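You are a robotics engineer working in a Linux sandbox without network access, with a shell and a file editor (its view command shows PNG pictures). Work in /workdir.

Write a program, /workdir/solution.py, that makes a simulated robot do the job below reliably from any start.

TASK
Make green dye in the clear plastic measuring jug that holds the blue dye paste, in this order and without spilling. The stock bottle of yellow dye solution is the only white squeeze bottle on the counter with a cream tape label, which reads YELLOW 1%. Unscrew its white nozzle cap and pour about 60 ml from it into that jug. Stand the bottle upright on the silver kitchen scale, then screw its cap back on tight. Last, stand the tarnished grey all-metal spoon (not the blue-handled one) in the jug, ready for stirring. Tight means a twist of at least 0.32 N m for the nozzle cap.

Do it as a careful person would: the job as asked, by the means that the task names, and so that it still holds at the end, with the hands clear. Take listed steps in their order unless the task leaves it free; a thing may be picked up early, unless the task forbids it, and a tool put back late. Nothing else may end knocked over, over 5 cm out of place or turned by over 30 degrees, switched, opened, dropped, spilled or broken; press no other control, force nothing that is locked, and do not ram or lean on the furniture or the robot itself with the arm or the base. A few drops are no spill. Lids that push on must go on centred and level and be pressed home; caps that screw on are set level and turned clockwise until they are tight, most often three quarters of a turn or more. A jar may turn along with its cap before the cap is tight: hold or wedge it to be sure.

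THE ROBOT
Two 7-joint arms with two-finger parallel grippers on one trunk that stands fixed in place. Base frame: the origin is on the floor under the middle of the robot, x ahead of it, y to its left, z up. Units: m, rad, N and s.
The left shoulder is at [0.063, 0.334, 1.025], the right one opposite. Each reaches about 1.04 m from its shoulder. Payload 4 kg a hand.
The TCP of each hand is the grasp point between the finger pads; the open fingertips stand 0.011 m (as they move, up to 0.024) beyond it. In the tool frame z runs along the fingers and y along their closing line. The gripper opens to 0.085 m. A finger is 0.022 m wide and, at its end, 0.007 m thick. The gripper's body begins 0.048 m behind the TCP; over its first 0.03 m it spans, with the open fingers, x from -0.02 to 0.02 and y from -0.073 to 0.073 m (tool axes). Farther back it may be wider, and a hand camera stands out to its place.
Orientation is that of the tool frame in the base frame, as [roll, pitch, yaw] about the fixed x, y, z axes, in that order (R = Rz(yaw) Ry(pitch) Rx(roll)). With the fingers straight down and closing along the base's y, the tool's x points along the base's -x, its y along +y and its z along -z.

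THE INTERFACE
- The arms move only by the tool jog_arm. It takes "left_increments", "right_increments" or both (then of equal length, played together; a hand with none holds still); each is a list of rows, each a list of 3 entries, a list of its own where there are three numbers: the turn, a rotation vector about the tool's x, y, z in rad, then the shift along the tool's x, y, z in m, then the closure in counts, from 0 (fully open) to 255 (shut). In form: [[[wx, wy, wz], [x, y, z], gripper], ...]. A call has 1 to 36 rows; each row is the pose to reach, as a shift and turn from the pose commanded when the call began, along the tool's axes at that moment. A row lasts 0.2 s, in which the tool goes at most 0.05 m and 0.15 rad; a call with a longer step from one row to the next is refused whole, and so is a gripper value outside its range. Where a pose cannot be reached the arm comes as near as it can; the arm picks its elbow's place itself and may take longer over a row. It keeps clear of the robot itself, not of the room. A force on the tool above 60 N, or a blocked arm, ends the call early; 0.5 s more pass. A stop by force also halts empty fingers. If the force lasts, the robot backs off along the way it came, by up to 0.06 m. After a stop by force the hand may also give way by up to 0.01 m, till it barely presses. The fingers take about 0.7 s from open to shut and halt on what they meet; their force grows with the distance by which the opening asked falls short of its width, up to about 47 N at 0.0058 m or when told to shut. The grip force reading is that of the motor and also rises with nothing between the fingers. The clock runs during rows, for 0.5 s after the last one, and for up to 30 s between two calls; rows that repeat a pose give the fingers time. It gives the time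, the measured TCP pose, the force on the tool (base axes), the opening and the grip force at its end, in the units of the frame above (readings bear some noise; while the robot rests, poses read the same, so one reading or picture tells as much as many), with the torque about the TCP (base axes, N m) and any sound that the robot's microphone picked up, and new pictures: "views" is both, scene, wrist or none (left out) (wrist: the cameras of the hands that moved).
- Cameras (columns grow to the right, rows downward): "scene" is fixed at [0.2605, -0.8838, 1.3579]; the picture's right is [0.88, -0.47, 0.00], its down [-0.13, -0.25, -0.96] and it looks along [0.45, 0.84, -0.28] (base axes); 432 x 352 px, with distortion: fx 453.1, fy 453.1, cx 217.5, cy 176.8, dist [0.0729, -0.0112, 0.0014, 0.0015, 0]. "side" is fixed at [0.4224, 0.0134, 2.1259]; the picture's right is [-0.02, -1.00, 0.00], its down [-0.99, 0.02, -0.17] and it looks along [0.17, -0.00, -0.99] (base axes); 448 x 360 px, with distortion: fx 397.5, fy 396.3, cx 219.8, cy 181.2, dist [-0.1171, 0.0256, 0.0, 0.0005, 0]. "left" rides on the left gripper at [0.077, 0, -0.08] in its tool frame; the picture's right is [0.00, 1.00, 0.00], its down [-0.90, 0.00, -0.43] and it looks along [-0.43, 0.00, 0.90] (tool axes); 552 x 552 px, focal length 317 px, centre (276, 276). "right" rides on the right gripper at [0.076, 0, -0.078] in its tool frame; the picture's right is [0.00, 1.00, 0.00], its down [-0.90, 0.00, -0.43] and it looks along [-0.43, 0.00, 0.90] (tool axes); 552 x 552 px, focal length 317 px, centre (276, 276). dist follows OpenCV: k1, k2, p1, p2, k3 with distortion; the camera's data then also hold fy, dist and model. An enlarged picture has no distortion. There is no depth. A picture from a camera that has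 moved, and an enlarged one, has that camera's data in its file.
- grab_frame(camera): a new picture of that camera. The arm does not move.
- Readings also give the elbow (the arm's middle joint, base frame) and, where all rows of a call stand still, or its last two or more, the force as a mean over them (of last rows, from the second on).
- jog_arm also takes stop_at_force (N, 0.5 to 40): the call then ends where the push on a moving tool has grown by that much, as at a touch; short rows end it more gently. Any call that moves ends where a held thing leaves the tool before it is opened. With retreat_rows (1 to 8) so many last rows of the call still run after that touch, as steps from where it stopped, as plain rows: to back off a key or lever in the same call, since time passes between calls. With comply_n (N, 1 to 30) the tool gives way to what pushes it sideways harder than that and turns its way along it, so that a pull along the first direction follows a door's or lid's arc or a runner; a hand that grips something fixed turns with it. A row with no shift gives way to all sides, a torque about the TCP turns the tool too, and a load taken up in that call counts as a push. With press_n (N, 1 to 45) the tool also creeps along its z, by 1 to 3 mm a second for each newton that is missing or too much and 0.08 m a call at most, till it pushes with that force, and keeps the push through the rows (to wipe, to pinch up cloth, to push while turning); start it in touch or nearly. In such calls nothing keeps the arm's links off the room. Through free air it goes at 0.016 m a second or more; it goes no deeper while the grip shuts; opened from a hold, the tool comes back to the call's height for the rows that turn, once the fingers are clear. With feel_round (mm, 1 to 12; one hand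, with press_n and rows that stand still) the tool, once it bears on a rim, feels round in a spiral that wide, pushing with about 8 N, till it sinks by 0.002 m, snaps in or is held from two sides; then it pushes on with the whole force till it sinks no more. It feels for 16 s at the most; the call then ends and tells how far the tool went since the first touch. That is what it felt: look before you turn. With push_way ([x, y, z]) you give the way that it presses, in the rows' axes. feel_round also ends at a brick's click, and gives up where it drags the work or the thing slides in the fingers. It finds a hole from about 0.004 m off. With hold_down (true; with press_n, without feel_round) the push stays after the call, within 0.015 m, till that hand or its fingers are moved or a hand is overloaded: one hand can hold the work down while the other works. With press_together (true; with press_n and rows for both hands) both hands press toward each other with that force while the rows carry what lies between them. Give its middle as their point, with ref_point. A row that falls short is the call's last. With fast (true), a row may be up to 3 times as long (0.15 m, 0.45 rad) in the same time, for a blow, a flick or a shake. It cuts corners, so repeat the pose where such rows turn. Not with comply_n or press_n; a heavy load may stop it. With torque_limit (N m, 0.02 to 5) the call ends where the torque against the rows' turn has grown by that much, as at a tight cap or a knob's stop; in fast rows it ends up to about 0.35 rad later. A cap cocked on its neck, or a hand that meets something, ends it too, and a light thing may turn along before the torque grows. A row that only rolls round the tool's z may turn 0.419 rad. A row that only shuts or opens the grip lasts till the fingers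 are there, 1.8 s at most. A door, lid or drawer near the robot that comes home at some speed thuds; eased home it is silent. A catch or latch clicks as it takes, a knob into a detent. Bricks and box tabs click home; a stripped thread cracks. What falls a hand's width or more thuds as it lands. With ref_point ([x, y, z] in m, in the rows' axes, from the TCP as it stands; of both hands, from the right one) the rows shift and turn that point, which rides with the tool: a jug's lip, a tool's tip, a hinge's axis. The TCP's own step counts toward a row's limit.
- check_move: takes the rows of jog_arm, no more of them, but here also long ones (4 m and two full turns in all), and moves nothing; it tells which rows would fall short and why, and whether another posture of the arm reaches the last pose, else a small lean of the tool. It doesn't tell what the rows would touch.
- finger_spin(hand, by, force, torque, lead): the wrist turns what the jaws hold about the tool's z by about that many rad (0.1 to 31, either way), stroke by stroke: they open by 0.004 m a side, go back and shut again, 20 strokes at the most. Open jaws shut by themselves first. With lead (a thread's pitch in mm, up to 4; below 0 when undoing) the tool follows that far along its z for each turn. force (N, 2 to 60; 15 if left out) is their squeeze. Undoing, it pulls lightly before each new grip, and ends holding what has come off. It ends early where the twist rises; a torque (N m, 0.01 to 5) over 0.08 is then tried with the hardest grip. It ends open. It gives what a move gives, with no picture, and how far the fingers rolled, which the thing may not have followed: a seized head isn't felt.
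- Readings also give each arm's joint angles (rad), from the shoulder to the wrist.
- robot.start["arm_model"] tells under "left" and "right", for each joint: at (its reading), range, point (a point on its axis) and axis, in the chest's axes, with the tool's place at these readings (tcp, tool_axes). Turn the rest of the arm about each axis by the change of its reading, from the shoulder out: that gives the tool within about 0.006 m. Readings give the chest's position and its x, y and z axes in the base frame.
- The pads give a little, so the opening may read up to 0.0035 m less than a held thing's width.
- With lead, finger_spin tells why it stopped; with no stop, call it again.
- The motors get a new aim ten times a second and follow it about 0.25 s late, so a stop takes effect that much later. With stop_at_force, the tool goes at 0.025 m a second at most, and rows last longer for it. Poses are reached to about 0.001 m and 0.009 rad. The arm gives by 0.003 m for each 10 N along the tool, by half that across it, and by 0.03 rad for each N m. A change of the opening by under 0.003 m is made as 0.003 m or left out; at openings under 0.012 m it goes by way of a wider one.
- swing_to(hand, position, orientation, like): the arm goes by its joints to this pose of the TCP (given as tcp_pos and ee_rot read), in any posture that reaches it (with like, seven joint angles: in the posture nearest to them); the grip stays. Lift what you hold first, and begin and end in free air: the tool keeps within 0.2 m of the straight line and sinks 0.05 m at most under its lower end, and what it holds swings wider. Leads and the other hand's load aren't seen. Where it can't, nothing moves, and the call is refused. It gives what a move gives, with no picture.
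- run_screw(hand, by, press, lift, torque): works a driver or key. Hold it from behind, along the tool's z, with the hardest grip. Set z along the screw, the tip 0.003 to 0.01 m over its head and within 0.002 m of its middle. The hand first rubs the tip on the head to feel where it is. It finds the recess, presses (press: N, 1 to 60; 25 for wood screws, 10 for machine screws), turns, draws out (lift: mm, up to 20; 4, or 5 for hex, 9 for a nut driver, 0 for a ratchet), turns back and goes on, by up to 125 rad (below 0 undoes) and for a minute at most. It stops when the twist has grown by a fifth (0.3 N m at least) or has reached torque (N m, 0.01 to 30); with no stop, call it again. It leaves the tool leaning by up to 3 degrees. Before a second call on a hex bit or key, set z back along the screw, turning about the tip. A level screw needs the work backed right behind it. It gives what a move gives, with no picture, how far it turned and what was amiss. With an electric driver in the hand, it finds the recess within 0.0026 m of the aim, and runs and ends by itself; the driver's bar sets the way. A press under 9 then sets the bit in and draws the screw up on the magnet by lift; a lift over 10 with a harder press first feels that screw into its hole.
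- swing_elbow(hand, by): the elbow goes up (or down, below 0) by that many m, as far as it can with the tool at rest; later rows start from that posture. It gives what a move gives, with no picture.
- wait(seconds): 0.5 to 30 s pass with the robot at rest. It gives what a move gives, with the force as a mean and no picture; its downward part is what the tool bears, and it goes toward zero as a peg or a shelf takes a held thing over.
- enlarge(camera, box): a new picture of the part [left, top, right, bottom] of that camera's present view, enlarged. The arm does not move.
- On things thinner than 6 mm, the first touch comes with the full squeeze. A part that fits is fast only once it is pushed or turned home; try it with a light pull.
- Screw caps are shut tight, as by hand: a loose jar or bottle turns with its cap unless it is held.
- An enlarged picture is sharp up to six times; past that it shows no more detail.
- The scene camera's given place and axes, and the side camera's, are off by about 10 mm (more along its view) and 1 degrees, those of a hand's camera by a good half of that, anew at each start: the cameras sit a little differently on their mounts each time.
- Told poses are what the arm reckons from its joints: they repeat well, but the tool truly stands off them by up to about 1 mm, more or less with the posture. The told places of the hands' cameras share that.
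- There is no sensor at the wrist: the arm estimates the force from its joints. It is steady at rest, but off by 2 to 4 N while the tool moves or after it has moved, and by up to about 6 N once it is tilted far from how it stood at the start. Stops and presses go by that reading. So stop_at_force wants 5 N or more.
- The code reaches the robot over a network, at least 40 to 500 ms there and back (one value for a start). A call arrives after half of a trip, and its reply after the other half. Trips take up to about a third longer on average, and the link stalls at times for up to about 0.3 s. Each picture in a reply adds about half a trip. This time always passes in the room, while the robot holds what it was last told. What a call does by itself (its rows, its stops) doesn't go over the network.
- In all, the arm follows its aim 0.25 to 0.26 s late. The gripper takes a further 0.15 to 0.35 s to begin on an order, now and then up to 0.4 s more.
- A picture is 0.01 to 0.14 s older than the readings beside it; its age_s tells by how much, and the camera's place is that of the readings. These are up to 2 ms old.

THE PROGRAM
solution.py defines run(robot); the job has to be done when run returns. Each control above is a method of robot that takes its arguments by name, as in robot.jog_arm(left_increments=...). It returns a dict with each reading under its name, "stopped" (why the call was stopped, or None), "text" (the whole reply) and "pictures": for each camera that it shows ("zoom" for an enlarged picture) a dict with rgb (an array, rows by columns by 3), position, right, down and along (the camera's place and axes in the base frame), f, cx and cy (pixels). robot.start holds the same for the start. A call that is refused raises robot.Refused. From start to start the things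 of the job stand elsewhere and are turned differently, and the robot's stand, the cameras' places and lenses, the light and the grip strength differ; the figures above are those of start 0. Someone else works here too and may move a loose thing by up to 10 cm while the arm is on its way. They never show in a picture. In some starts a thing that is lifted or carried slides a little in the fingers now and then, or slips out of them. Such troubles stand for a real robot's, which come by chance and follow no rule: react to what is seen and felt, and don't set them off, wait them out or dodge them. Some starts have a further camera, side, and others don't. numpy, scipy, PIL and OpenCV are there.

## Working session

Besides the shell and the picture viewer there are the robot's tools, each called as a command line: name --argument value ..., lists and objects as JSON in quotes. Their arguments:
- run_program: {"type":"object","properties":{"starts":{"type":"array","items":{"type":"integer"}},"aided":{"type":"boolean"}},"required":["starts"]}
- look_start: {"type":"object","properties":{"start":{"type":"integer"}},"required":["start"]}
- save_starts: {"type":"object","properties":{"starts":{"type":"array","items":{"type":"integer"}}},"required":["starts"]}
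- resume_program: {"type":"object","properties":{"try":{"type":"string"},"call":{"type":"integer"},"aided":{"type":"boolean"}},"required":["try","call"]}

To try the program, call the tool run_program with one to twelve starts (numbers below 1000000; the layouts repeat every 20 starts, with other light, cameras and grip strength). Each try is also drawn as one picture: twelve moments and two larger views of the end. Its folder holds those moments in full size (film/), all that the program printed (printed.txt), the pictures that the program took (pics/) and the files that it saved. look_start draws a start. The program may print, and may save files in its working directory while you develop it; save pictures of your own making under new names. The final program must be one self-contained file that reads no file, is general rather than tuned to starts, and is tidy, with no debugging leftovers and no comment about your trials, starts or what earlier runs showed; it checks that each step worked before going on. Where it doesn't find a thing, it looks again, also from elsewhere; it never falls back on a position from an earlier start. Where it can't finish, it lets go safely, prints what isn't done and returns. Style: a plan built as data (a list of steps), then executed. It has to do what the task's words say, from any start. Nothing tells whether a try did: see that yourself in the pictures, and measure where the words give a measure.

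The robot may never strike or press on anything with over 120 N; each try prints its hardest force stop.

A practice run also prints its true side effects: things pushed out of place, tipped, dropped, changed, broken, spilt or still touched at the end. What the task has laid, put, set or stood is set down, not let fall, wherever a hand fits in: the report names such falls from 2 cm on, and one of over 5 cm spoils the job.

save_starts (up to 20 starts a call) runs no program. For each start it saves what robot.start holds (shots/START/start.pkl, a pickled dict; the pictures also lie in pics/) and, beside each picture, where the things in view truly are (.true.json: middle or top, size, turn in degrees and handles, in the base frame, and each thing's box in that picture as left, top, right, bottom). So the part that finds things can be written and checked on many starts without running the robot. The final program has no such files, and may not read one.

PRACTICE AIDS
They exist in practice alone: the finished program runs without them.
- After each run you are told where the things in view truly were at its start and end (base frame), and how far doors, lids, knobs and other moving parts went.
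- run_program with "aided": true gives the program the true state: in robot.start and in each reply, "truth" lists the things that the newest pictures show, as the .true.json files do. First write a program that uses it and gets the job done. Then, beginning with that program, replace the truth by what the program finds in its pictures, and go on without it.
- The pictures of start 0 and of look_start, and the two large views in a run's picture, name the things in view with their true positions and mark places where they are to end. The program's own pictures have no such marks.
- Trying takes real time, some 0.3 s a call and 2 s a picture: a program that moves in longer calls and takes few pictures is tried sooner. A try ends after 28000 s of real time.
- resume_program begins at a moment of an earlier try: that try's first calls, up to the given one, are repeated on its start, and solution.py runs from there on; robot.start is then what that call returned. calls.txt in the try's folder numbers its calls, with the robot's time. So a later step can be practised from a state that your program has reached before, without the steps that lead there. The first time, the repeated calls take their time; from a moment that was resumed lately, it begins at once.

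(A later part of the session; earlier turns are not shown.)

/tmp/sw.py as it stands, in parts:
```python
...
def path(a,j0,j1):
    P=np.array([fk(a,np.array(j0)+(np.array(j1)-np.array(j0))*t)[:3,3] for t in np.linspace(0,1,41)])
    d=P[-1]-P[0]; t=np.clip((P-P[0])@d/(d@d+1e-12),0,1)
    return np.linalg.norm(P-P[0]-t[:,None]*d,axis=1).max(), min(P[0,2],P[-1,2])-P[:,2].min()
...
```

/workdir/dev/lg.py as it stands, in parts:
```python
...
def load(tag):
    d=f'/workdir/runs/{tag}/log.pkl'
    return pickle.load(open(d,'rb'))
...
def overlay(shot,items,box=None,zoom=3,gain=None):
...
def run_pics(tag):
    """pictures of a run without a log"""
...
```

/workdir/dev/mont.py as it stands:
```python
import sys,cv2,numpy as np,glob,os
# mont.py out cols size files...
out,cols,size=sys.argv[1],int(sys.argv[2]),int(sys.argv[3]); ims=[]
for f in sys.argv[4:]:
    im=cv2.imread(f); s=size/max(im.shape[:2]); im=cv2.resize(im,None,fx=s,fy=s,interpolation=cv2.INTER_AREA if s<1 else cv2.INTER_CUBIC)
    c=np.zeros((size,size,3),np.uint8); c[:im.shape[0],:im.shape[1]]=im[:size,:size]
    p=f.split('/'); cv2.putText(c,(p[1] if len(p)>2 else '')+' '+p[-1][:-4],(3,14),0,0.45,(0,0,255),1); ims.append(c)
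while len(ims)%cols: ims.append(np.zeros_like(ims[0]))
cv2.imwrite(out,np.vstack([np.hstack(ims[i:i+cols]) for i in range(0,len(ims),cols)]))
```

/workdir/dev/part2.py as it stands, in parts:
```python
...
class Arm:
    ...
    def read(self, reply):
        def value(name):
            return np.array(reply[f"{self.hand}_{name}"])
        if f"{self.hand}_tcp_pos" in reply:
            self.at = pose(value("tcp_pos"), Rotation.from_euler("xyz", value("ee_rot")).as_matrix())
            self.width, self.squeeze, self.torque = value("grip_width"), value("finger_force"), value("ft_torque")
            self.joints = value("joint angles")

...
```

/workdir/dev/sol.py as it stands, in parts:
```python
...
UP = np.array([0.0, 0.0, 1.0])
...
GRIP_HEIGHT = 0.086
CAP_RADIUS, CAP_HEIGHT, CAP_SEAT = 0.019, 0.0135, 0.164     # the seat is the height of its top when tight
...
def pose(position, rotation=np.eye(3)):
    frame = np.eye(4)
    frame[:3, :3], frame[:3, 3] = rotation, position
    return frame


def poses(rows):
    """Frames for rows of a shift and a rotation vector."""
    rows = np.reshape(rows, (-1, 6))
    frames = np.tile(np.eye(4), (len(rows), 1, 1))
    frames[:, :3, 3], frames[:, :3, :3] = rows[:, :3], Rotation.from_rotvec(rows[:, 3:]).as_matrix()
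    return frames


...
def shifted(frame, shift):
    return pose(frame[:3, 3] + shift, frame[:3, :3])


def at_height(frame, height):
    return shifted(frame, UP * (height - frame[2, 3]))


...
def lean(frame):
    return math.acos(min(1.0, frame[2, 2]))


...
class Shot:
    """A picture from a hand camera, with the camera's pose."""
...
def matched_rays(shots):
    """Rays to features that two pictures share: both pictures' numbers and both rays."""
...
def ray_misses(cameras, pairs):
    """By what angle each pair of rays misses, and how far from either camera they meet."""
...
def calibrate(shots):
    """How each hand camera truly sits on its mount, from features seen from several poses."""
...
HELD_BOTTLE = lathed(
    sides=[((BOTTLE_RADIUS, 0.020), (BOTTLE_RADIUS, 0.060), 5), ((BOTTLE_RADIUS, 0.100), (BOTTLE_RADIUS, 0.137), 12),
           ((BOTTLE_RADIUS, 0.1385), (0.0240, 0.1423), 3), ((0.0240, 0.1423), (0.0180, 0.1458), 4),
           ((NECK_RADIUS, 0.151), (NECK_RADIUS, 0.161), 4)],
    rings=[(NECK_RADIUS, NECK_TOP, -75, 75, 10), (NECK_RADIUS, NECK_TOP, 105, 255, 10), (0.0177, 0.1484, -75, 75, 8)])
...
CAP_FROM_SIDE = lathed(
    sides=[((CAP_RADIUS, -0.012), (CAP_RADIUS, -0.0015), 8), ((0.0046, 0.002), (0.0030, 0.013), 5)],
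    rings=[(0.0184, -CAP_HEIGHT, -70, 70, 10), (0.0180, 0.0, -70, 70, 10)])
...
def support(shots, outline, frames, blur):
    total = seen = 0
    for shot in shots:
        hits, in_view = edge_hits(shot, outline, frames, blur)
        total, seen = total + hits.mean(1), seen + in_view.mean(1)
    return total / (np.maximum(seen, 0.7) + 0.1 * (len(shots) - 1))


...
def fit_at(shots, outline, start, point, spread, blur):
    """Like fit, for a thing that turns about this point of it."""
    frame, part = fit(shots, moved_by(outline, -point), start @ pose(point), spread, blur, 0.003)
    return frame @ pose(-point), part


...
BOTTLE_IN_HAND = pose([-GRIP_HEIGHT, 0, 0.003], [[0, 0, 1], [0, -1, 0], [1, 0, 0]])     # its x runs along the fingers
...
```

```bash
cd /workdir/dev; cat > /tmp/a.py <<'EOF'
import sys; sys.path.insert(0,'/workdir/dev')
from lg import *
import sol as S, json
from sol import *
from PIL import Image
D='/workdir/runs/027_start558792/pics/'
def P(n):
    j=json.load(open(D+n+'.json')); j['rgb']=np.array(Image.open(D+n+'.png').convert('RGB')); return j
mounts=pickle.load(open('/tmp/m558.pkl','rb'))
st=pickle.load(open('/workdir/shots/558792/start.pkl','rb'))
T0=pose(st['left_tcp_pos'],Rotation.from_euler('xyz',st['left_ee_rot']).as_matrix())
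C=np.linalg.inv(T0)@Shot(st['pictures']['left'],'left',np.eye(4)).told
sh=lambda n:Shot(P(n),'left',mounts['left'],False)
tool=lambda s:s.told@np.linalg.inv(C)
s=sh('127_left'); B=tool(s)@BOTTLE_IN_HAND; print(B[:3,3])
seen,part=fit_at([s],HELD_BOTTLE,at_height(B,0.918),UP*GRIP_HEIGHT,[0.0015,0.001,0.001,0.008,0.012,0],3.0)
print(seen[:3,3],part,np.degrees(lean(seen)))
view=np.linalg.inv(s.pose)@seen
ims=[overlay(s,[(HELD_BOTTLE,seen)],(150,40,380,280),3)]
for n in ('135_left','144_left'):
    t=sh(n); b=t.pose@view
    gaps=np.arange(-0.0004,0.012,0.0002)
    w=support([t],CAP_FROM_SIDE,b@poses([[0,0,CAP_SEAT+g,0,0,0] for g in gaps]),1.0)
    print(n,w.round(2)[::2],gaps[w.argmax()])
    ims.append(overlay(t,[(CAP_FROM_SIDE,b@pose(UP*(CAP_SEAT+0.0048))),(HELD_BOTTLE,b)],(150,40,380,280),3))
cv2.imwrite('/tmp/m.png',np.hstack(ims))
EOF
python /tmp/a.py; grep -h "cap gap" ../runs/02[023]_*/lines.txt | awk '{print $5,$6}' | sort -k2 -n | head -20 | tr '\n' ';'
```

```text
[ 0.6908 -0.3465  0.9172]
[ 0.6917 -0.3482  0.9157] 0.5476190476190477 1.089199860679341
135_left [ 0.29  0.23  0.04 -0.04 -0.06 -0.07  0.02  0.01 -0.18 -0.23 -0.07 -0.05 -0.08 -0.02  0.03  0.19  0.41  0.36  0.07 -0.03  0.17  0.12  0.05  0.13  0.07  0.02  0.15  0.33  0.56  0.6   0.6 ] 0.011800000000000001
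144_left [ 0.17  0.09  0.02 -0.09 -0.18 -0.09 -0.   -0.11 -0.24 -0.18 -0.09 -0.09 -0.01 -0.03 -0.06  0.17  0.42  0.29  0.06 -0.01  0.1   0.05  0.05  0.06 -0.06 -0.02  0.14  0.27  0.47  0.47  0.51] 0.011800000000000001
0.6 0.36;0.2 0.48;4.8 0.61;-0.4 0.63;0.8 0.63;5.0 0.64;5.0 0.65;0.2 0.70;0.4 0.75;0.6 0.75;5.0 0.77;5.0 0.78;-0.2 0.79;-0.4 0.80;4.8 0.80;5.0 0.80;0.4 0.81;1.2 0.81;4.8 0.82;4.8 0.82;
```

View /tmp/m.png

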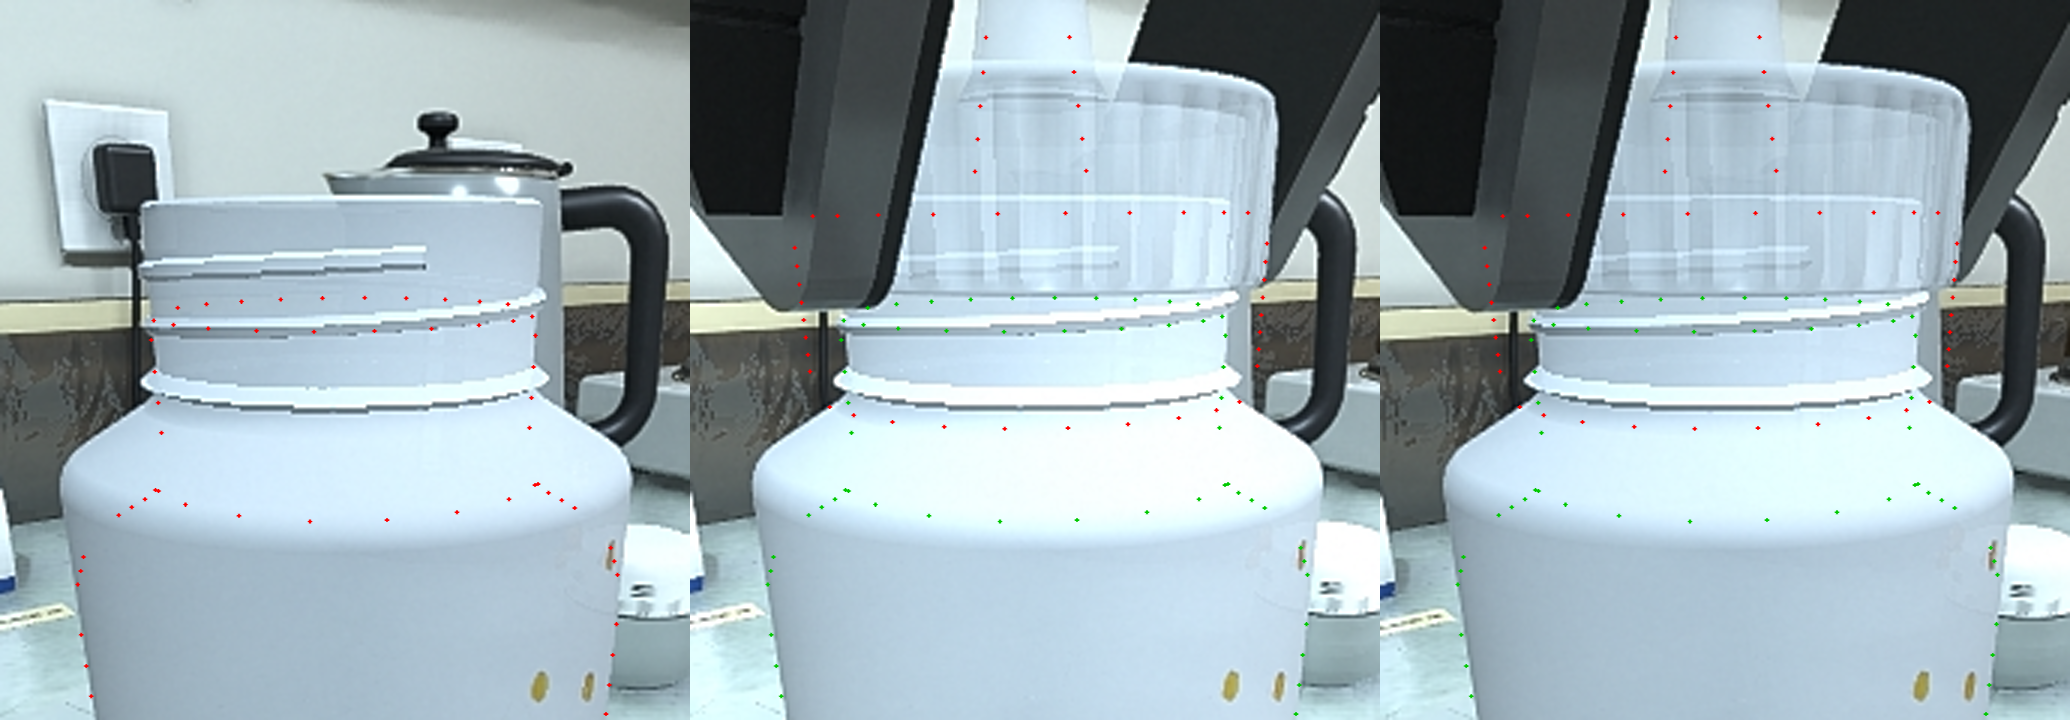

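```bash
cd /workdir/dev; sed -n '1,/^tool=/p' /tmp/a.py > /tmp/h.py; cat > /tmp/a2.py <<'EOF'
exec(open('/tmp/h.py').read())
ims=[]
for n,h in (('050_left',.9),('087_left',.9),('090_left',None),('118_left',None),('124_left',.918),('127_left',.918)):
    s=sh(n); B=tool(s)@BOTTLE_IN_HAND
    B0=at_height(B,h) if h else B
    seen,part=fit_at([s],HELD_BOTTLE,B0,UP*GRIP_HEIGHT,[0.0015,0.001,0.001,0.008,0.012,0],3.0)
    print(n,'tcp',tool(s)[:3,3],'cam',s.pose[:3,3],'narrow',(seen[:3,3]-B0[:3,3])*1000,round(part,2))
    best=[]
    for dz in np.arange(-0.009,0.0121,0.003):
        w,p=fit_at([s],HELD_BOTTLE,shifted(B0,UP*dz),UP*GRIP_HEIGHT,[0.002,0.001,0.002,0.008,0.03,0],3.0); best.append((p,w))
        print('     ',round(dz*1000),((w[:3,3]-B0[:3,3])*1000).round(1),round(p,2),round(math.degrees(lean(w)),1))
    p,w=max(best,key=lambda x:x[0])
    ims.append(overlay(s,[(HELD_BOTTLE,seen),(HELD_BOTTLE,w)],(140,60,400,400),2))
cv2.imwrite('/tmp/m.png',np.vstack([np.hstack(ims[:3]),np.hstack(ims[3:])]))
EOF
python /tmp/a2.py; grep -h "standing bottle" ../runs/02[023]_*/lines.txt | awk '{print $5}' | sort -n | tr '\n' ' '
```

```text
050_left tcp [ 0.6685 -0.1939  0.9852] cam [ 0.5841 -0.1813  1.0646] narrow [-1.7881  0.7034  2.2691] 0.51
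      -9 [-2.1  1.  -7.3] 0.48 0.8
      -6 [-2.3  0.8 -4.3] 0.52 0.9
      -3 [-2.3  0.8 -4.3] 0.52 0.9
      0 [-1.2  0.8  6.6] 0.68 1.3
      3 [-1.4  0.7  6.6] 0.65 1.2
      6 [-1.4  0.7  6.6] 0.64 1.2
      9 [-1.4  0.7  6.6] 0.65 1.2
      12 [-1.4  0.7  6.6] 0.65 1.2
087_left tcp [ 0.6685 -0.1936  0.9852] cam [ 0.5842 -0.181   1.0648] narrow [-1.2363  0.7824  1.8772] 0.57
      -9 [-2.2  0.7 -4.8] 0.5 1.0
      -6 [-2.2  0.7 -4.8] 0.5 1.0
      -3 [-0.5  0.8  6.2] 0.74 1.8
      0 [-1.1  0.8  1.9] 0.57 1.6
      3 [-0.4  0.8  6.2] 0.74 1.9
      6 [-0.4  0.8  6.2] 0.74 1.8
      9 [-0.4  0.8  6.2] 0.74 1.8
      12 [-0.4  0.8  6.2] 0.74 1.9
090_left tcp [ 0.6713 -0.1942  1.1355] cam [ 0.5889 -0.1819  1.2171] narrow [-1.5864  0.7705  2.7535] 0.51
      -9 [-2.   0.8 -4.9] 0.48 0.2
      -6 [-2.   0.8 -4.9] 0.48 0.2
      -3 [-1.9  0.8 -4.9] 0.49 0.2
      0 [-0.7  0.7  7.1] 0.79 0.3
      3 [-0.6  0.7  7.1] 0.79 0.4
      6 [-0.6  0.7  7.1] 0.79 0.4
      9 [-0.6  0.7  7.1] 0.79 0.4
      12 [-0.6  0.7  7.1] 0.79 0.4
118_left tcp [ 0.6923 -0.35    1.0195] cam [ 0.6277 -0.2989  1.1021] narrow [ 0.3599 -0.5361  2.4172] 0.58
      -9 [ 0.5  0.4 -9.2] 0.44 2.4
      -6 [0.2 0.4 2.3] 0.61 1.7
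      -3 [0.1 0.7 2.6] 0.71 2.2
      0 [0.2 0.7 2.6] 0.71 2.3
      3 [0.2 0.7 2.6] 0.71 2.2
      6 [-0.3  0.8  2.6] 0.71 2.1
      9 [-0.   0.8  2.6] 0.71 2.2
      12 [-1.9  2.4 13.8] 0.25 2.3
124_left tcp [ 0.6924 -0.3503  1.0073] cam [ 0.6295 -0.3005  1.0919] narrow [-3.9269  3.8115  3.6772] 0.46
      -9 [-1.4  1.2 -9.4] 0.45 1.5
      -6 [-0.3  0.6 -7.9] 0.27 1.4
      -3 [-0.3  0.3  5.8] 0.68 0.6
      0 [-0.2  0.7  5.8] 0.67 0.6
      3 [-0.2  0.7  5.8] 0.67 0.6
      6 [-0.2  0.7  5.8] 0.67 0.6
      9 [-0.2  0.7  5.8] 0.67 0.6
      12 [-0.2  0.7  5.8] 0.67 0.6
127_left tcp [ 0.6883 -0.3449  1.0032] cam [ 0.6213 -0.2919  1.0825] narrow [ 0.978  -1.7011 -2.3152] 0.55
      -9 [ 1.  -1.7 -4.1] 0.61 1.0
      -6 [ 1.  -1.7 -4.1] 0.61 1.0
      -3 [ 1.  -1.7 -4.1] 0.61 1.0
      0 [ 0.9 -1.7 -3.9] 0.61 1.0
      3 [ 1.1 -1.7  5.9] 0.85 1.2
      6 [ 1.1 -1.7  5.9] 0.85 1.2
      9 [ 1.1 -1.7  5.9] 0.85 1.2
      12 [ 1.1 -1.7  5.9] 0.85 1.2
0.46 0.54 0.54 0.57 0.61 0.62 0.62 0.63 0.64 0.64 0.64 0.65 0.65 0.65 0.65 0.67 0.67 0.67 0.67 0.68 0.68 0.68 0.68 0.68 0.69 0.69 0.69 0.69 0.69 0.70 0.70 0.70 0.71 0.71 0.71 0.71 0.71 0.71 0.71 0.71 0.71 0.71 0.73 0.73 0.73 0.73 0.73 0.73 0.74 0.74 0.74 0.74 0.74 0.74 0.74 0.74 0.74 0.74 0.74 0.74 0.74 0.74 0.74 0.74 0.75 0.75 0.75 0.75 0.75 0.75 0.75 0.75 0.76 0.76 0.76 0.76 0.76 0.77 0.77 0.77 0.77 0.77 0.79 0.79 0.79 0.79 0.79 0.79 0.79 0.79 0.80 0.80 0.80 0.80 0.80 0.81 0.81 0.81 0.81 0.81 0.81 0.81 
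```

View /tmp/m.png

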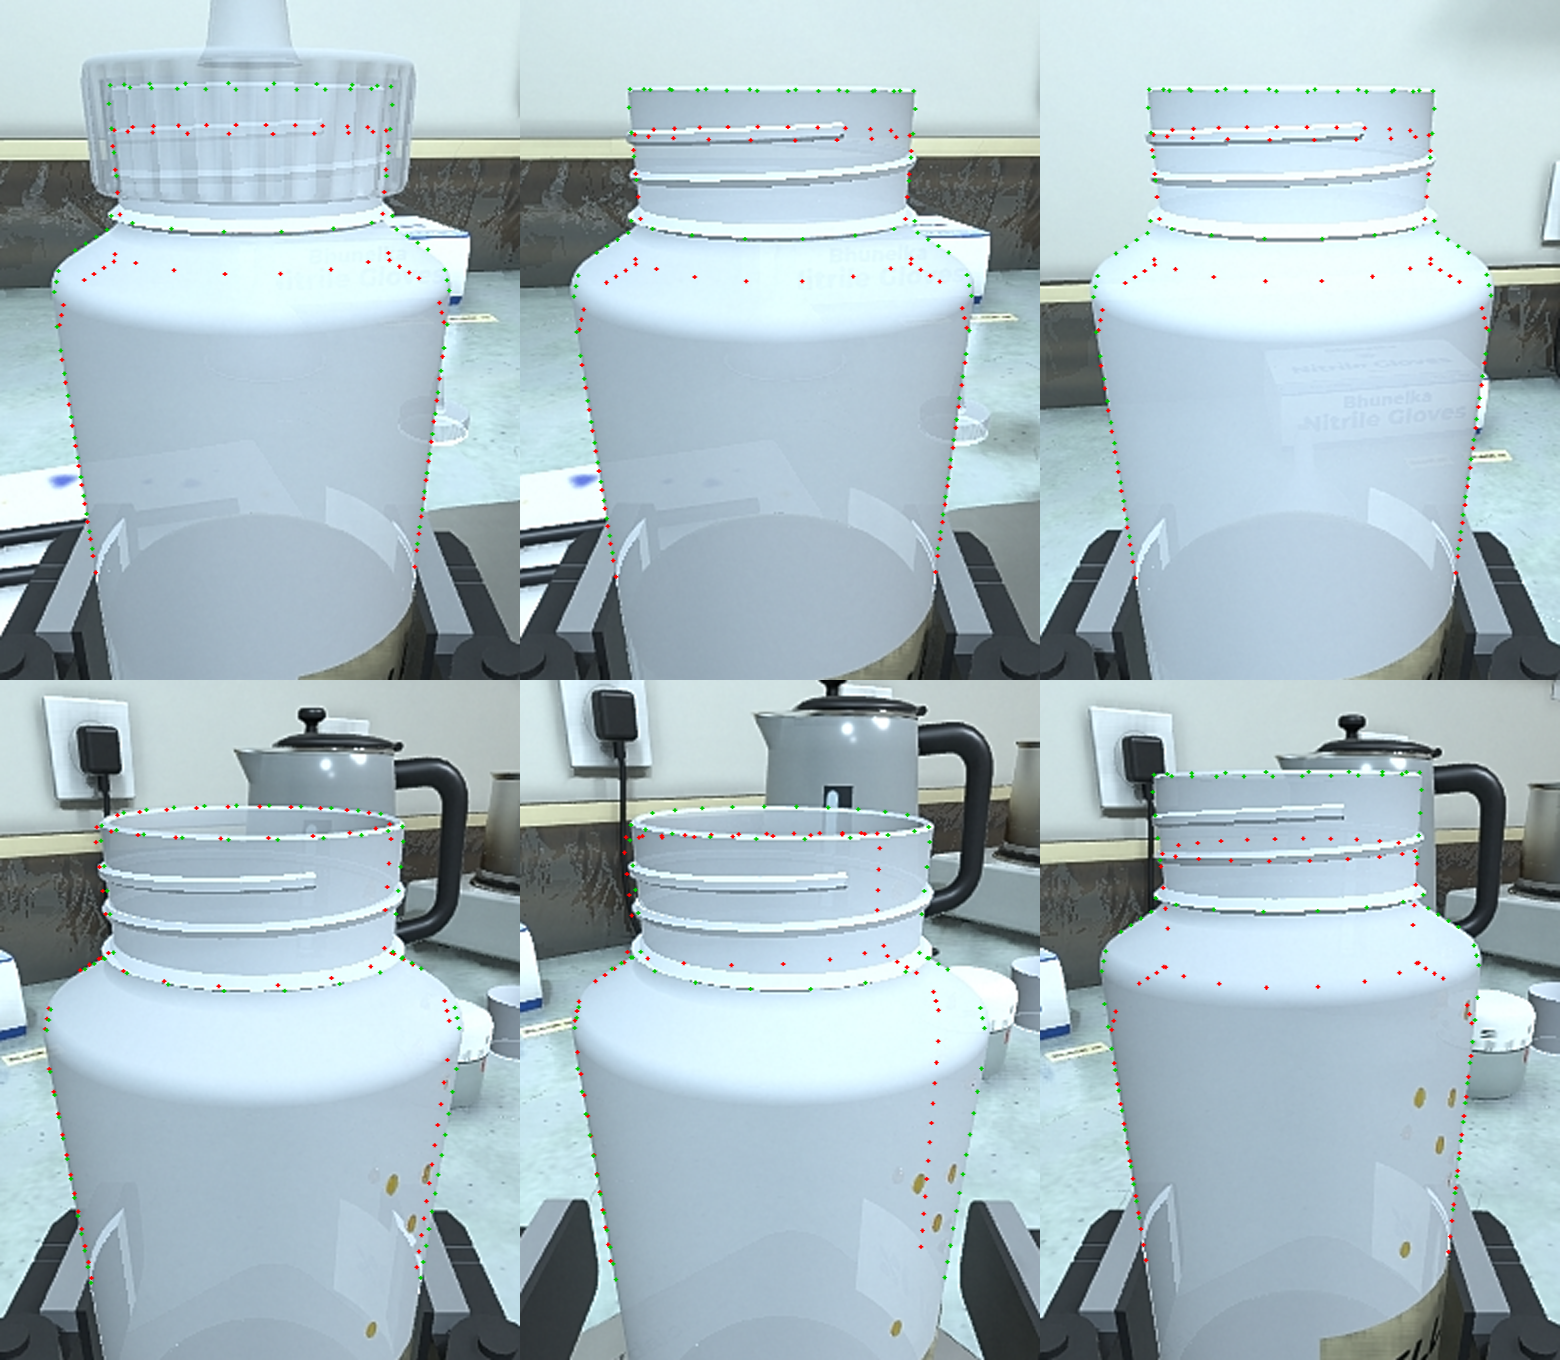

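```bash
cd /workdir/dev; nproc; cat > stud.py <<'EOF'
"""first study of the gripped bottle in every recorded run: narrow fit against several starts"""
import sys,os; sys.path.insert(0,'/workdir/dev')
os.environ['OMP_NUM_THREADS']='1'; os.environ['OPENBLAS_NUM_THREADS']='1'
from lg import *
from sol import *
cv2.setNumThreads(1)
st=pickle.load(open('/workdir/shots/558792/start.pkl','rb'))
T0=pose(st['left_tcp_pos'],Rotation.from_euler('xyz',st['left_ee_rot']).as_matrix())
C=np.linalg.inv(T0)@Shot(st['pictures']['left'],'left',np.eye(4)).told
def mounts_of(tag,pics):
    c=f'/tmp/mnt_{tag}.pkl'
    if not os.path.exists(c): pickle.dump(calibrate([Shot(p,n[4:],np.eye(4)) for n,p in pics[:10]]),open(c,'wb'))
    return pickle.load(open(c,'rb'))
def studies(tag):
    """pictures with the left hand at the gripping height; the last of each stay at a new place"""
    pics=run_pics(tag); mounts,k=mounts_of(tag,pics); out=[]
    for n,p in pics[10:]:
        if n.endswith('left'):
            s=Shot(p,'left',mounts['left'],False); B=s.told@np.linalg.inv(C)@BOTTLE_IN_HAND
            out.append((n,s,B))
    return mounts,k,out
if __name__=='__main__':
    from multiprocessing import Pool
    for n in (0,3,7):
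        s=pickle.load(open(f'/workdir/shots/{n}/start.pkl','rb')); T=pose(s['left_tcp_pos'],Rotation.from_euler('xyz',s['left_ee_rot']).as_matrix())
        print((np.linalg.inv(T)@Shot(s['pictures']['left'],'left',np.eye(4)).told)[:3,3],C[:3,3])
    def one(tag):
        mounts,k,out=studies(tag)
        low=[o for o in out if abs(o[2][2,3]-.9)<.003 and lean(o[2])<.05]
        n,s,B=low[-1]; B0=at_height(B,.9)
        seen,part=fit_at([s],HELD_BOTTLE,B0,UP*GRIP_HEIGHT,[0.0015,0.001,0.001,0.008,0.012,0],3.0)
        fs=[fit_at([s],HELD_BOTTLE,shifted(B0,UP*dz),UP*GRIP_HEIGHT,[0.0015,0.001,0.001,0.008,0.012,0],3.0) for dz in np.arange(-.009,.0091,.003)]
        w,p=max(fs,key=lambda x:x[1]); other=max([q for f,q in fs if abs(f[2,3]-w[2,3])>.0015],default=0)
        return f'{tag:16} {n} k{k:4} mount {(mounts["left"][:3,3]*1000).round(1)} narrow {(seen[2,3]-.9)*1000:5.1f} {part:.2f} best {((w[:3,3]-B0[:3,3])*1000).round(1)} {p:.2f} other {other:.2f}'+(' <<<<' if abs(seen[2,3]-w[2,3])>.001 else '')
    tags=[os.path.basename(t) for t in sorted(glob.glob('/workdir/runs/02[012347]_*'))]
    with Pool(os.cpu_count()) as P:
        for l in P.imap(one,tags): print(l,flush=True)
EOF
timeout 570 python stud.py
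```

```text
2
[ 0.0764 -0.0006 -0.0792] [ 0.0774  0.0004 -0.0799]
[ 0.0764 -0.0006 -0.0793] [ 0.0774  0.0004 -0.0799]
[ 0.077   0.0008 -0.0796] [ 0.0774  0.0004 -0.0799]
020_start25      076_left k 824 mount [ -1.8   0.7 -12.3] narrow  -0.7 0.67 best [ 1.  -1.2  1.3] 0.70 other 0.67 <<<<
020_start27      076_left k1492 mount [-1.3  1.7  7.9] narrow  -0.9 0.69 best [ 2.4  0.  -1. ] 0.69 other 0.42
020_start28      077_left k 452 mount [-3.4  3.5  3.3] narrow   1.2 0.70 best [-1.5 -0.4  1.2] 0.70 other 0.54
020_start29      077_left k 976 mount [ 1.1  3.6 -7.9] narrow  -0.7 0.67 best [ 1.7 -1.4 -0.7] 0.68 other 0.38
020_start33      077_left k 756 mount [-0.3  5.   2.9] narrow  -0.3 0.76 best [ 1.4 -0.6 -0.3] 0.76 other 0.51
020_start34      076_left k1231 mount [1.3 2.  5.9] narrow  -0.7 0.74 best [ 2.8 -0.2 -0.7] 0.74 other 0.52
020_start35      076_left k 802 mount [0.9 3.5 1.6] narrow  -1.8 0.80 best [-1.1 -2.3 -1.8] 0.80 other 0.56
020_start36      076_left k 925 mount [ 5.2  0.8 -9.7] narrow   0.2 0.79 best [-1.  -1.6  0.2] 0.81 other 0.48
020_start37      076_left k 962 mount [ 6.3  0.2 -4.1] narrow  -1.1 0.73 best [-0.9 -1.  -1.1] 0.73 other 0.46
020_start38      077_left k 965 mount [-2.3 -4.1 -0.4] narrow  -0.8 0.74 best [-0.6 -2.  -0.8] 0.74 other 0.52
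020_start39      077_left k 498 mount [ 3.7 -2.5 -3.1] narrow  -0.3 0.71 best [-0.6 -0.7 -0.3] 0.73 other 0.51
020_start40      077_left k 727 mount [ 2.9 -1.8  4.4] narrow  -0.1 0.75 best [-2.7  0.2 -0.1] 0.75 other 0.56
021_start101     094_left k 748 mount [ 2.8 -4.1  8.1] narrow  -0.2 0.82 best [ 0.7 -1.3 -0.2] 0.82 other 0.58
021_start1011    077_left k1067 mount [-6.5  4.9 -6.8] narrow  -0.9 0.73 best [-0.4 -0.8 -0.9] 0.73 other 0.46
021_start1112    077_left k 822 mount [ 2.4 -2.4  2. ] narrow  -0.6 0.74 best [ 1.1 -0.7 -0.6] 0.74 other 0.55
021_start1219    076_left k 782 mount [ 0.6 -5.5  6.6] narrow   0.1 0.82 best [ 1.1 -1.4  0.1] 0.82 other 0.50
021_start202     077_left k 890 mount [ 2.1 -3.2 -6.2] narrow  -0.6 0.73 best [-0.8 -0.9 -0.6] 0.73 other 0.55
021_start303     079_left k1459 mount [-0.4  0.1 -4.6] narrow   0.2 0.73 best [-0.2 -1.2  0.2] 0.73 other 0.52
021_start404     079_left k 856 mount [-2.2  5.2  6.9] narrow  -0.2 0.81 best [-0.3 -0.9 -0.2] 0.81 other 0.51
021_start506     077_left k 877 mount [ 2.7  4.5 -7.7] narrow  -1.4 0.73 best [ 1.8 -0.8 -1.4] 0.73 other 0.51
021_start607     076_left k 969 mount [-0.1 -4.3  7.9] narrow  -0.6 0.68 best [-0.7 -0.9 -0.6] 0.69 other 0.45
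021_start708     077_left k 736 mount [-2.1 -1.4  4.3] narrow  -0.2 0.71 best [-1.9 -1.1 -0.2] 0.73 other 0.45
021_start809     077_left k1382 mount [-4.6  0.7 12. ] narrow   0.5 0.75 best [ 0.2 -1.5  0.5] 0.75 other 0.50
021_start910     077_left k 964 mount [-3.2 -2.8 -1.9] narrow  -1.3 0.76 best [-0.6 -1.6 -1.3] 0.76 other 0.54
022_start41      103_left k 900 mount [ 2.   1.5 -4.3] narrow  -0.3 0.80 best [ 1.  -0.5 -0.3] 0.80 other 0.48
022_start42      089_left k 603 mount [3.6 2.1 9.1] narrow  -0.4 0.75 best [ 1.  -0.4 -0.4] 0.75 other 0.58
022_start43      085_left k1091 mount [5.7 3.5 6. ] narrow   0.0 0.74 best [ 1.4 -0.7  0. ] 0.75 other 0.51
022_start44      035_left k1163 mount [ 9.2 -0.2  8.5] narrow   0.5 0.26 best [0.5 4.2 0.5] 0.29 other 0.21
022_start46      085_left k 813 mount [10.7 -0.7 -1. ] narrow   0.9 0.77 best [ 0.1 -0.3  0.9] 0.77 other 0.52
022_start47      086_left k 986 mount [-5.6 -1.2  2.5] narrow  -0.3 0.68 best [-3.1 -1.6 -0.3] 0.68 other 0.48
022_start50      105_left k 880 mount [-1.2 -3.2 -1.3] narrow  -0.2 0.57 best [-2.2 -1.3 -0.7] 0.69 other 0.64
022_start51      085_left k1105 mount [-2.5  2.4  7.4] narrow  -0.7 0.71 best [ 1.2 -1.1 -0.7] 0.71 other 0.52
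022_start52      033_left k 724 mount [-0.5  2.9 -1.8] narrow  -0.1 0.13 best [-0.2 -0.6 -4.1] 0.21 other 0.18 <<<<
022_start53      077_left k 751 mount [-4.4  0.3  8.5] narrow   0.4 0.77 best [ 0.6 -0.6  0.4] 0.77 other 0.50
022_start56      085_left k 695 mount [-1.9  3.   3.7] narrow  -1.9 0.74 best [ 2.  -1.1 -1.9] 0.74 other 0.52
022_start59      089_left k 460 mount [ 1.6  7.3 -5.4] narrow  -1.7 0.54 best [ 0.6 -0.3  3.6] 0.83 other 0.56 <<<<
023_start44      087_left k1124 mount [ 9.  -0.1  7.8] narrow   0.3 0.75 best [-0.6 -0.9  0.3] 0.77 other 0.48
023_start45      087_left k 744 mount [-0.5  0.4 -5.6] narrow  -0.1 0.74 best [-1.4 -1.2 -0.2] 0.74 other 0.51
023_start48      085_left k 868 mount [3.3 2.6 3.5] narrow   0.4 0.76 best [-1.4 -0.9  0.4] 0.76 other 0.58
023_start49      084_left k1291 mount [ 0.3 -1.8 -0.5] narrow  -0.0 0.74 best [-1.  -0.9 -0. ] 0.75 other 0.50
023_start50      085_left k 827 mount [-1.  -1.9 -4.2] narrow  -0.9 0.79 best [-0.4 -1.7 -0.9] 0.79 other 0.50
023_start52      085_left k 715 mount [-0.4  2.8 -0.7] narrow  -2.3 0.73 best [-2.6 -1.  -2.3] 0.73 other 0.55
023_start53      085_left k 732 mount [-3.9 -0.6  9.3] narrow   0.9 0.75 best [ 0.7 -1.   0.9] 0.75 other 0.51
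023_start54      085_left k1291 mount [2.2 5.6 0.1] narrow  -1.3 0.71 best [ 3.8  0.  -1.3] 0.71 other 0.50
023_start55      087_left k1135 mount [-0.7  0.7 -4. ] narrow   0.2 0.79 best [ 1.4 -0.4  0.2] 0.79 other 0.50
023_start57      087_left k 610 mount [ 4.9 -1.3 -9.9] narrow  -0.9 0.75 best [-2.2 -1.  -1. ] 0.76 other 0.57
023_start58      087_left k 822 mount [-2.9 -4.   5.5] narrow  -0.1 0.74 best [-0.1 -1.1 -0.1] 0.74 other 0.50
023_start60      085_left k 699 mount [ 4.4 -1.6 12.2] narrow   0.7 0.74 best [ 0.2 -1.   0.7] 0.74 other 0.48
024_start1300    076_left k 778 mount [ 1.4 -0.2 -7.5] narrow  -1.2 0.73 best [-0.2 -0.9 -1.2] 0.74 other 0.54
024_start1405    076_left k 954 mount [-1.8  4.6 -5.2] narrow  -1.4 0.70 best [-0.2 -1.4 -1.4] 0.70 other 0.51
024_start1513    076_left k 566 mount [-1.9 -3.3  2.9] narrow   0.2 0.76 best [-0.8 -1.7  0.1] 0.76 other 0.48
024_start1614    077_left k1034 mount [-4.4  2.   0.4] narrow   0.4 0.85 best [-1.2 -0.7  0.4] 0.85 other 0.55
024_start1715    076_left k 954 mount [ 2.3 -1.8  3.2] narrow  -0.3 0.76 best [-0.3 -1.2 -0.3] 0.79 other 0.49
024_start1816    077_left k 886 mount [ 4.6 -0.5 -4.4] narrow   0.3 0.82 best [ 0.4 -1.1  0.3] 0.82 other 0.52
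024_start1917    080_left k 658 mount [-1.8 -2.9 -0.7] narrow  -0.4 0.75 best [-0.3 -1.1 -0.4] 0.75 other 0.54
024_start2018    077_left k1038 mount [ 1.3 -1.3 -8.2] narrow  -0.7 0.74 best [-1.1 -0.7 -0.7] 0.74 other 0.51
024_start2119    076_left k 881 mount [ 4.6 -4.6  3.7] narrow   0.8 0.76 best [ 0.3 -1.   0.8] 0.76 other 0.51
024_start2202    077_left k 989 mount [-2.7  0.7 -8.3] narrow  -0.8 0.70 best [ 0.  -1.4 -0.8] 0.73 other 0.49
024_start2307    077_left k1232 mount [ 0.3  2.3 -0.7] narrow   0.4 0.73 best [ 0.9 -0.8  0.4] 0.73 other 0.46
024_start2410    077_left k 794 mount [ 0.4  8.1 -1. ] narrow  -1.3 0.82 best [ 0.7 -0.9 -1.3] 0.82 other 0.54
027_start270853  076_left k 621 mount [ 5.2  0.6 -3.6] narrow   0.3 0.82 best [-1.4 -0.8  0.3] 0.82 other 0.52
027_start378951  077_left k1069 mount [-4.4 -9.4  1. ] narrow   0.2 0.70 best [-0.6 -1.3  0.2] 0.70 other 0.51
027_start558792  087_left k 747 mount [ 1.7  0.7 -5.8] narrow   1.9 0.57 best [-0.5  0.7  6.2] 0.74 other 0.57 <<<<
027_start656159  076_left k 581 mount [-3.2 -1.  -7.3] narrow  -2.0 0.77 best [-1.1 -1.7 -2. ] 0.77 other 0.49
027_start686704  079_left k1141 mount [-1.  -2.1  4.9] narrow   0.5 0.80 best [-0.3 -0.6  0.5] 0.80 other 0.50
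027_start726985  077_left k 757 mount [ 3.8 -3.6  4.3] narrow   0.0 0.77 best [-0.9 -0.4  0. ] 0.79 other 0.50
027_start778846  077_left k 936 mount [-2.9 -2.1  5.6] narrow  -0.3 0.76 best [-1.  -1.3 -0.3] 0.76 other 0.52
027_start780820  077_left k 771 mount [ -1.1   5.7 -10.6] narrow  -0.1 0.74 best [ 0.2 -0.4 -0.1] 0.74 other 0.51
027_start836821  094_left k 660 mount [ 1.   1.  -1.7] narrow  -0.6 0.76 best [ 0.4 -1.9 -0.6] 0.76 other 0.51
027_start885388  076_left k 681 mount [-2.1  5.7 10.6] narrow   1.5 0.83 best [-0.4 -0.4  1.5] 0.83 other 0.52
027_start970127  095_left k1474 mount [ -3.   -2.6 -10. ] narrow  -0.9 0.73 best [ 0.1 -0.8 -0.9] 0.73 other 0.50
027_start991230  077_left k 927 mount [ 4.4 -0.5  0.1] narrow  -0.0 0.82 best [-2.2 -1.6 -0.1] 0.82 other 0.58
```

```bash
cd /workdir/dev; cat > /tmp/c.py <<'EOF'
import sys; sys.path.insert(0,'/workdir/dev')
from stud import *
def solve(told,side,pairs,sched,x0=None,sp=(0.0006,0.0015)):
    spread = np.r_[np.tile([0.006] * 3 + [0.008] * 3, 2), np.tile([sp[0]] * 3 + [sp[1]] * 3, len(told))]
    cameras=lambda x:(lambda f:told@f[2:]@f[side])(poses(x*spread))
    misses=lambda x:ray_misses(cameras(x),pairs)[0]
    x=np.zeros(len(spread)) if x0 is None else x0.copy()
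    for t in sched:
        miss=misses(x); slope=np.array([(misses(x+1e-3*u)-miss)/1e-3 for u in np.eye(len(x))]).T
        w=(t/(t**2+miss**2))**2
        H=slope.T@(slope*w[:,None])+np.eye(len(x))
        x-=np.linalg.solve(H,slope.T@(w*miss)+x)
    miss=misses(x)
    return x,spread,miss,H,(miss**2/(t**2+miss**2)).sum()+(x**2).sum()
def prep(tag):
    c=f'/tmp/pairs_{tag}.pkl'
    if not os.path.exists(c):
        pics=run_pics(tag)[:10]; shots=[Shot(p,n[4:],np.eye(4)) for n,p in pics]
        pickle.dump((np.array([s.told for s in shots]),np.array([s.hand=='right' for s in shots],int),matched_rays(shots),[p['age_s'] for n,p in pics]),open(c,'wb'))
    told,side,pairs,ages=pickle.load(open(c,'rb'))
    miss,ranges=ray_misses(told,pairs)
    return told,side,pairs[(abs(miss)<0.04)&(ranges.min(0)>0.15)&(ranges.max(0)<2)],ages
if __name__=='__main__':
  for tag in ('027_start558792','022_start59','027_start991230'):
    told,side,pairs,ages=prep(tag); print(tag,len(pairs),ages)
    for name,sched in (('now',(0.01,0.005,0.003,0.002)+(0.0015,)*4),('long',(0.02,0.02,0.01,0.01,0.005,0.005,0.003,0.003,0.002,0.002)+(0.0015,)*20)):
        x,sp,miss,H,cost=solve(told,side,pairs,sched)
        print(' ',name,(x*sp*1000)[:12].round(1),'inl',(abs(miss)<.003).sum(),'cost %.1f'%cost)
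    print('  sd',(np.sqrt(np.diag(np.linalg.inv(H)))*sp*1000)[:12].round(1))
    print('  per shot',np.linalg.norm(x[12:].reshape(-1,6),axis=1).round(1))
    M=np.zeros((10,10),int)
    for (i,j),m in zip(pairs[:,:2].astype(int),miss):
        if abs(m)<.003: M[i,j]+=1
        else: M[j,i]+=1
    print(M)
EOF
python /tmp/c.py; P=/workdir/runs/027_start558792/pics; python mont.py /tmp/m.png 4 400 $(ls $P/*.png | grep -v 000_ | head -12)
```

```text
027_start558792 964 [0.044, 0.049, 0.029, 0.029, 0.04, 0.035, 0.054, 0.041, 0.051, 0.044]
  now [  1.7   0.7  -5.8 -10.7  -2.2  -3.3   1.9  -1.1   6.1   0.4  -9.7   4.7] inl 747 cost 367.7
  long [  1.5   0.3  -6.  -11.7  -1.8  -3.3   1.9  -1.2   6.5   0.4  -9.9   4.9] inl 746 cost 367.3
  sd [0.9 0.9 1.9 1.7 1.6 2.  0.7 0.7 1.9 1.4 1.4 2.1]
  per shot [0.4 0.6 1.5 1.6 2.  0.8 0.6 1.3 0.7 0.5]
[[ 0 10  3  3  0  6  0  4  4 17]
 [30  0  5  1  1  2  2  5  6 12]
 [ 4 15  0  4  4 13  4  3 14  1]
 [24 10 14  0  5  7  0  3  5  4]
 [ 9 14 12 18  0 17  1  4  7  7]
 [10 16 27 28 62  0  3  0 10  4]
 [ 0  0  0  0  5  1  0  1  0  1]
 [24 16 13 41 18 20  0  0  2 10]
 [ 6 30 35  9  9 22  1 12  0  3]
 [35 30  9 28 10 15  0 44 20  0]]
022_start59 624 [0.032, 0.046, 0.024, 0.016, 0.033, 0.027, 0.044, 0.032, 0.032, 0.04]
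  now [ 1.6  7.3 -5.4 -6.4 -4.6 -6.4 -3.  -0.9  3.1  3.8 -5.  -0.5] inl 460 cost 274.7
  long [ 2.1  8.5 -6.4 -6.  -4.9 -7.8 -3.2 -0.5  1.7  3.7 -5.1 -0.6] inl 464 cost 273.1
  sd [0.9 0.9 2.  1.5 1.5 2.  0.8 0.9 2.1 1.6 1.5 2.2]
  per shot [0.8 0.6 1.4 1.4 1.6 0.5 1.  0.5 0.6 0.6]
[[ 0  3  2  3  5  5  2  0  2  1]
 [16  0  7  2  5  4  3  1  7  2]
 [ 2 10  0  8  4 12  0  5  9  2]
 [13 18 11  0  4 10  0  0  1  2]
 [13  6 11 22  0 17  6  1  3  3]
 [ 4  9 39 18 55  0  1  1  5  2]
 [ 0  1  4  1  1  8  0  0  0  0]
 [ 6  7  4 17  8  7  0  0  4  5]
 [ 3 23 29 10  5 13  1  5  0  1]
 [10 21  3  9  4  3  0  8  6  0]]
027_start991230 1118 [0.051, 0.054, 0.042, 0.026, 0.031, 0.051, 0.028, 0.049, 0.055, 0.043]
  now [ 4.4 -0.5  0.1  7.6 -4.6  3.8 -1.2 -0.5  3.7  2.5 -6.  -5.8] inl 927 cost 357.0
  long [ 4.5 -0.6  0.1  7.6 -4.6  3.9 -1.2 -0.4  3.7  2.6 -6.  -5.8] inl 926 cost 357.0
  sd [0.8 0.8 1.9 1.4 1.4 1.9 0.7 0.7 1.9 1.4 1.3 2. ]
  per shot [1.  0.7 0.5 0.5 0.4 0.4 0.5 0.5 1.  0.3]
[[ 0  8  6  0  3  1  2  1  7  9]
 [48  0  6  0  1  4  4  6  9  7]
 [ 0 16  0  5  4  8  1  1 16  3]
 [24 26  7  0  5  5  0  8  1  3]
 [10  8  4 18  0  7  1  3  0  6]
 [13 27 48 36 41  0  2  5  7  5]
 [ 0  1  2  0  2  2  0  1  0  3]
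 [29 34 11 65 16 31  1  0  4  9]
 [ 7 50 57 15  4 32  1 16  0  5]
 [32 41  2 43 13 20  0 57 16  0]]
```

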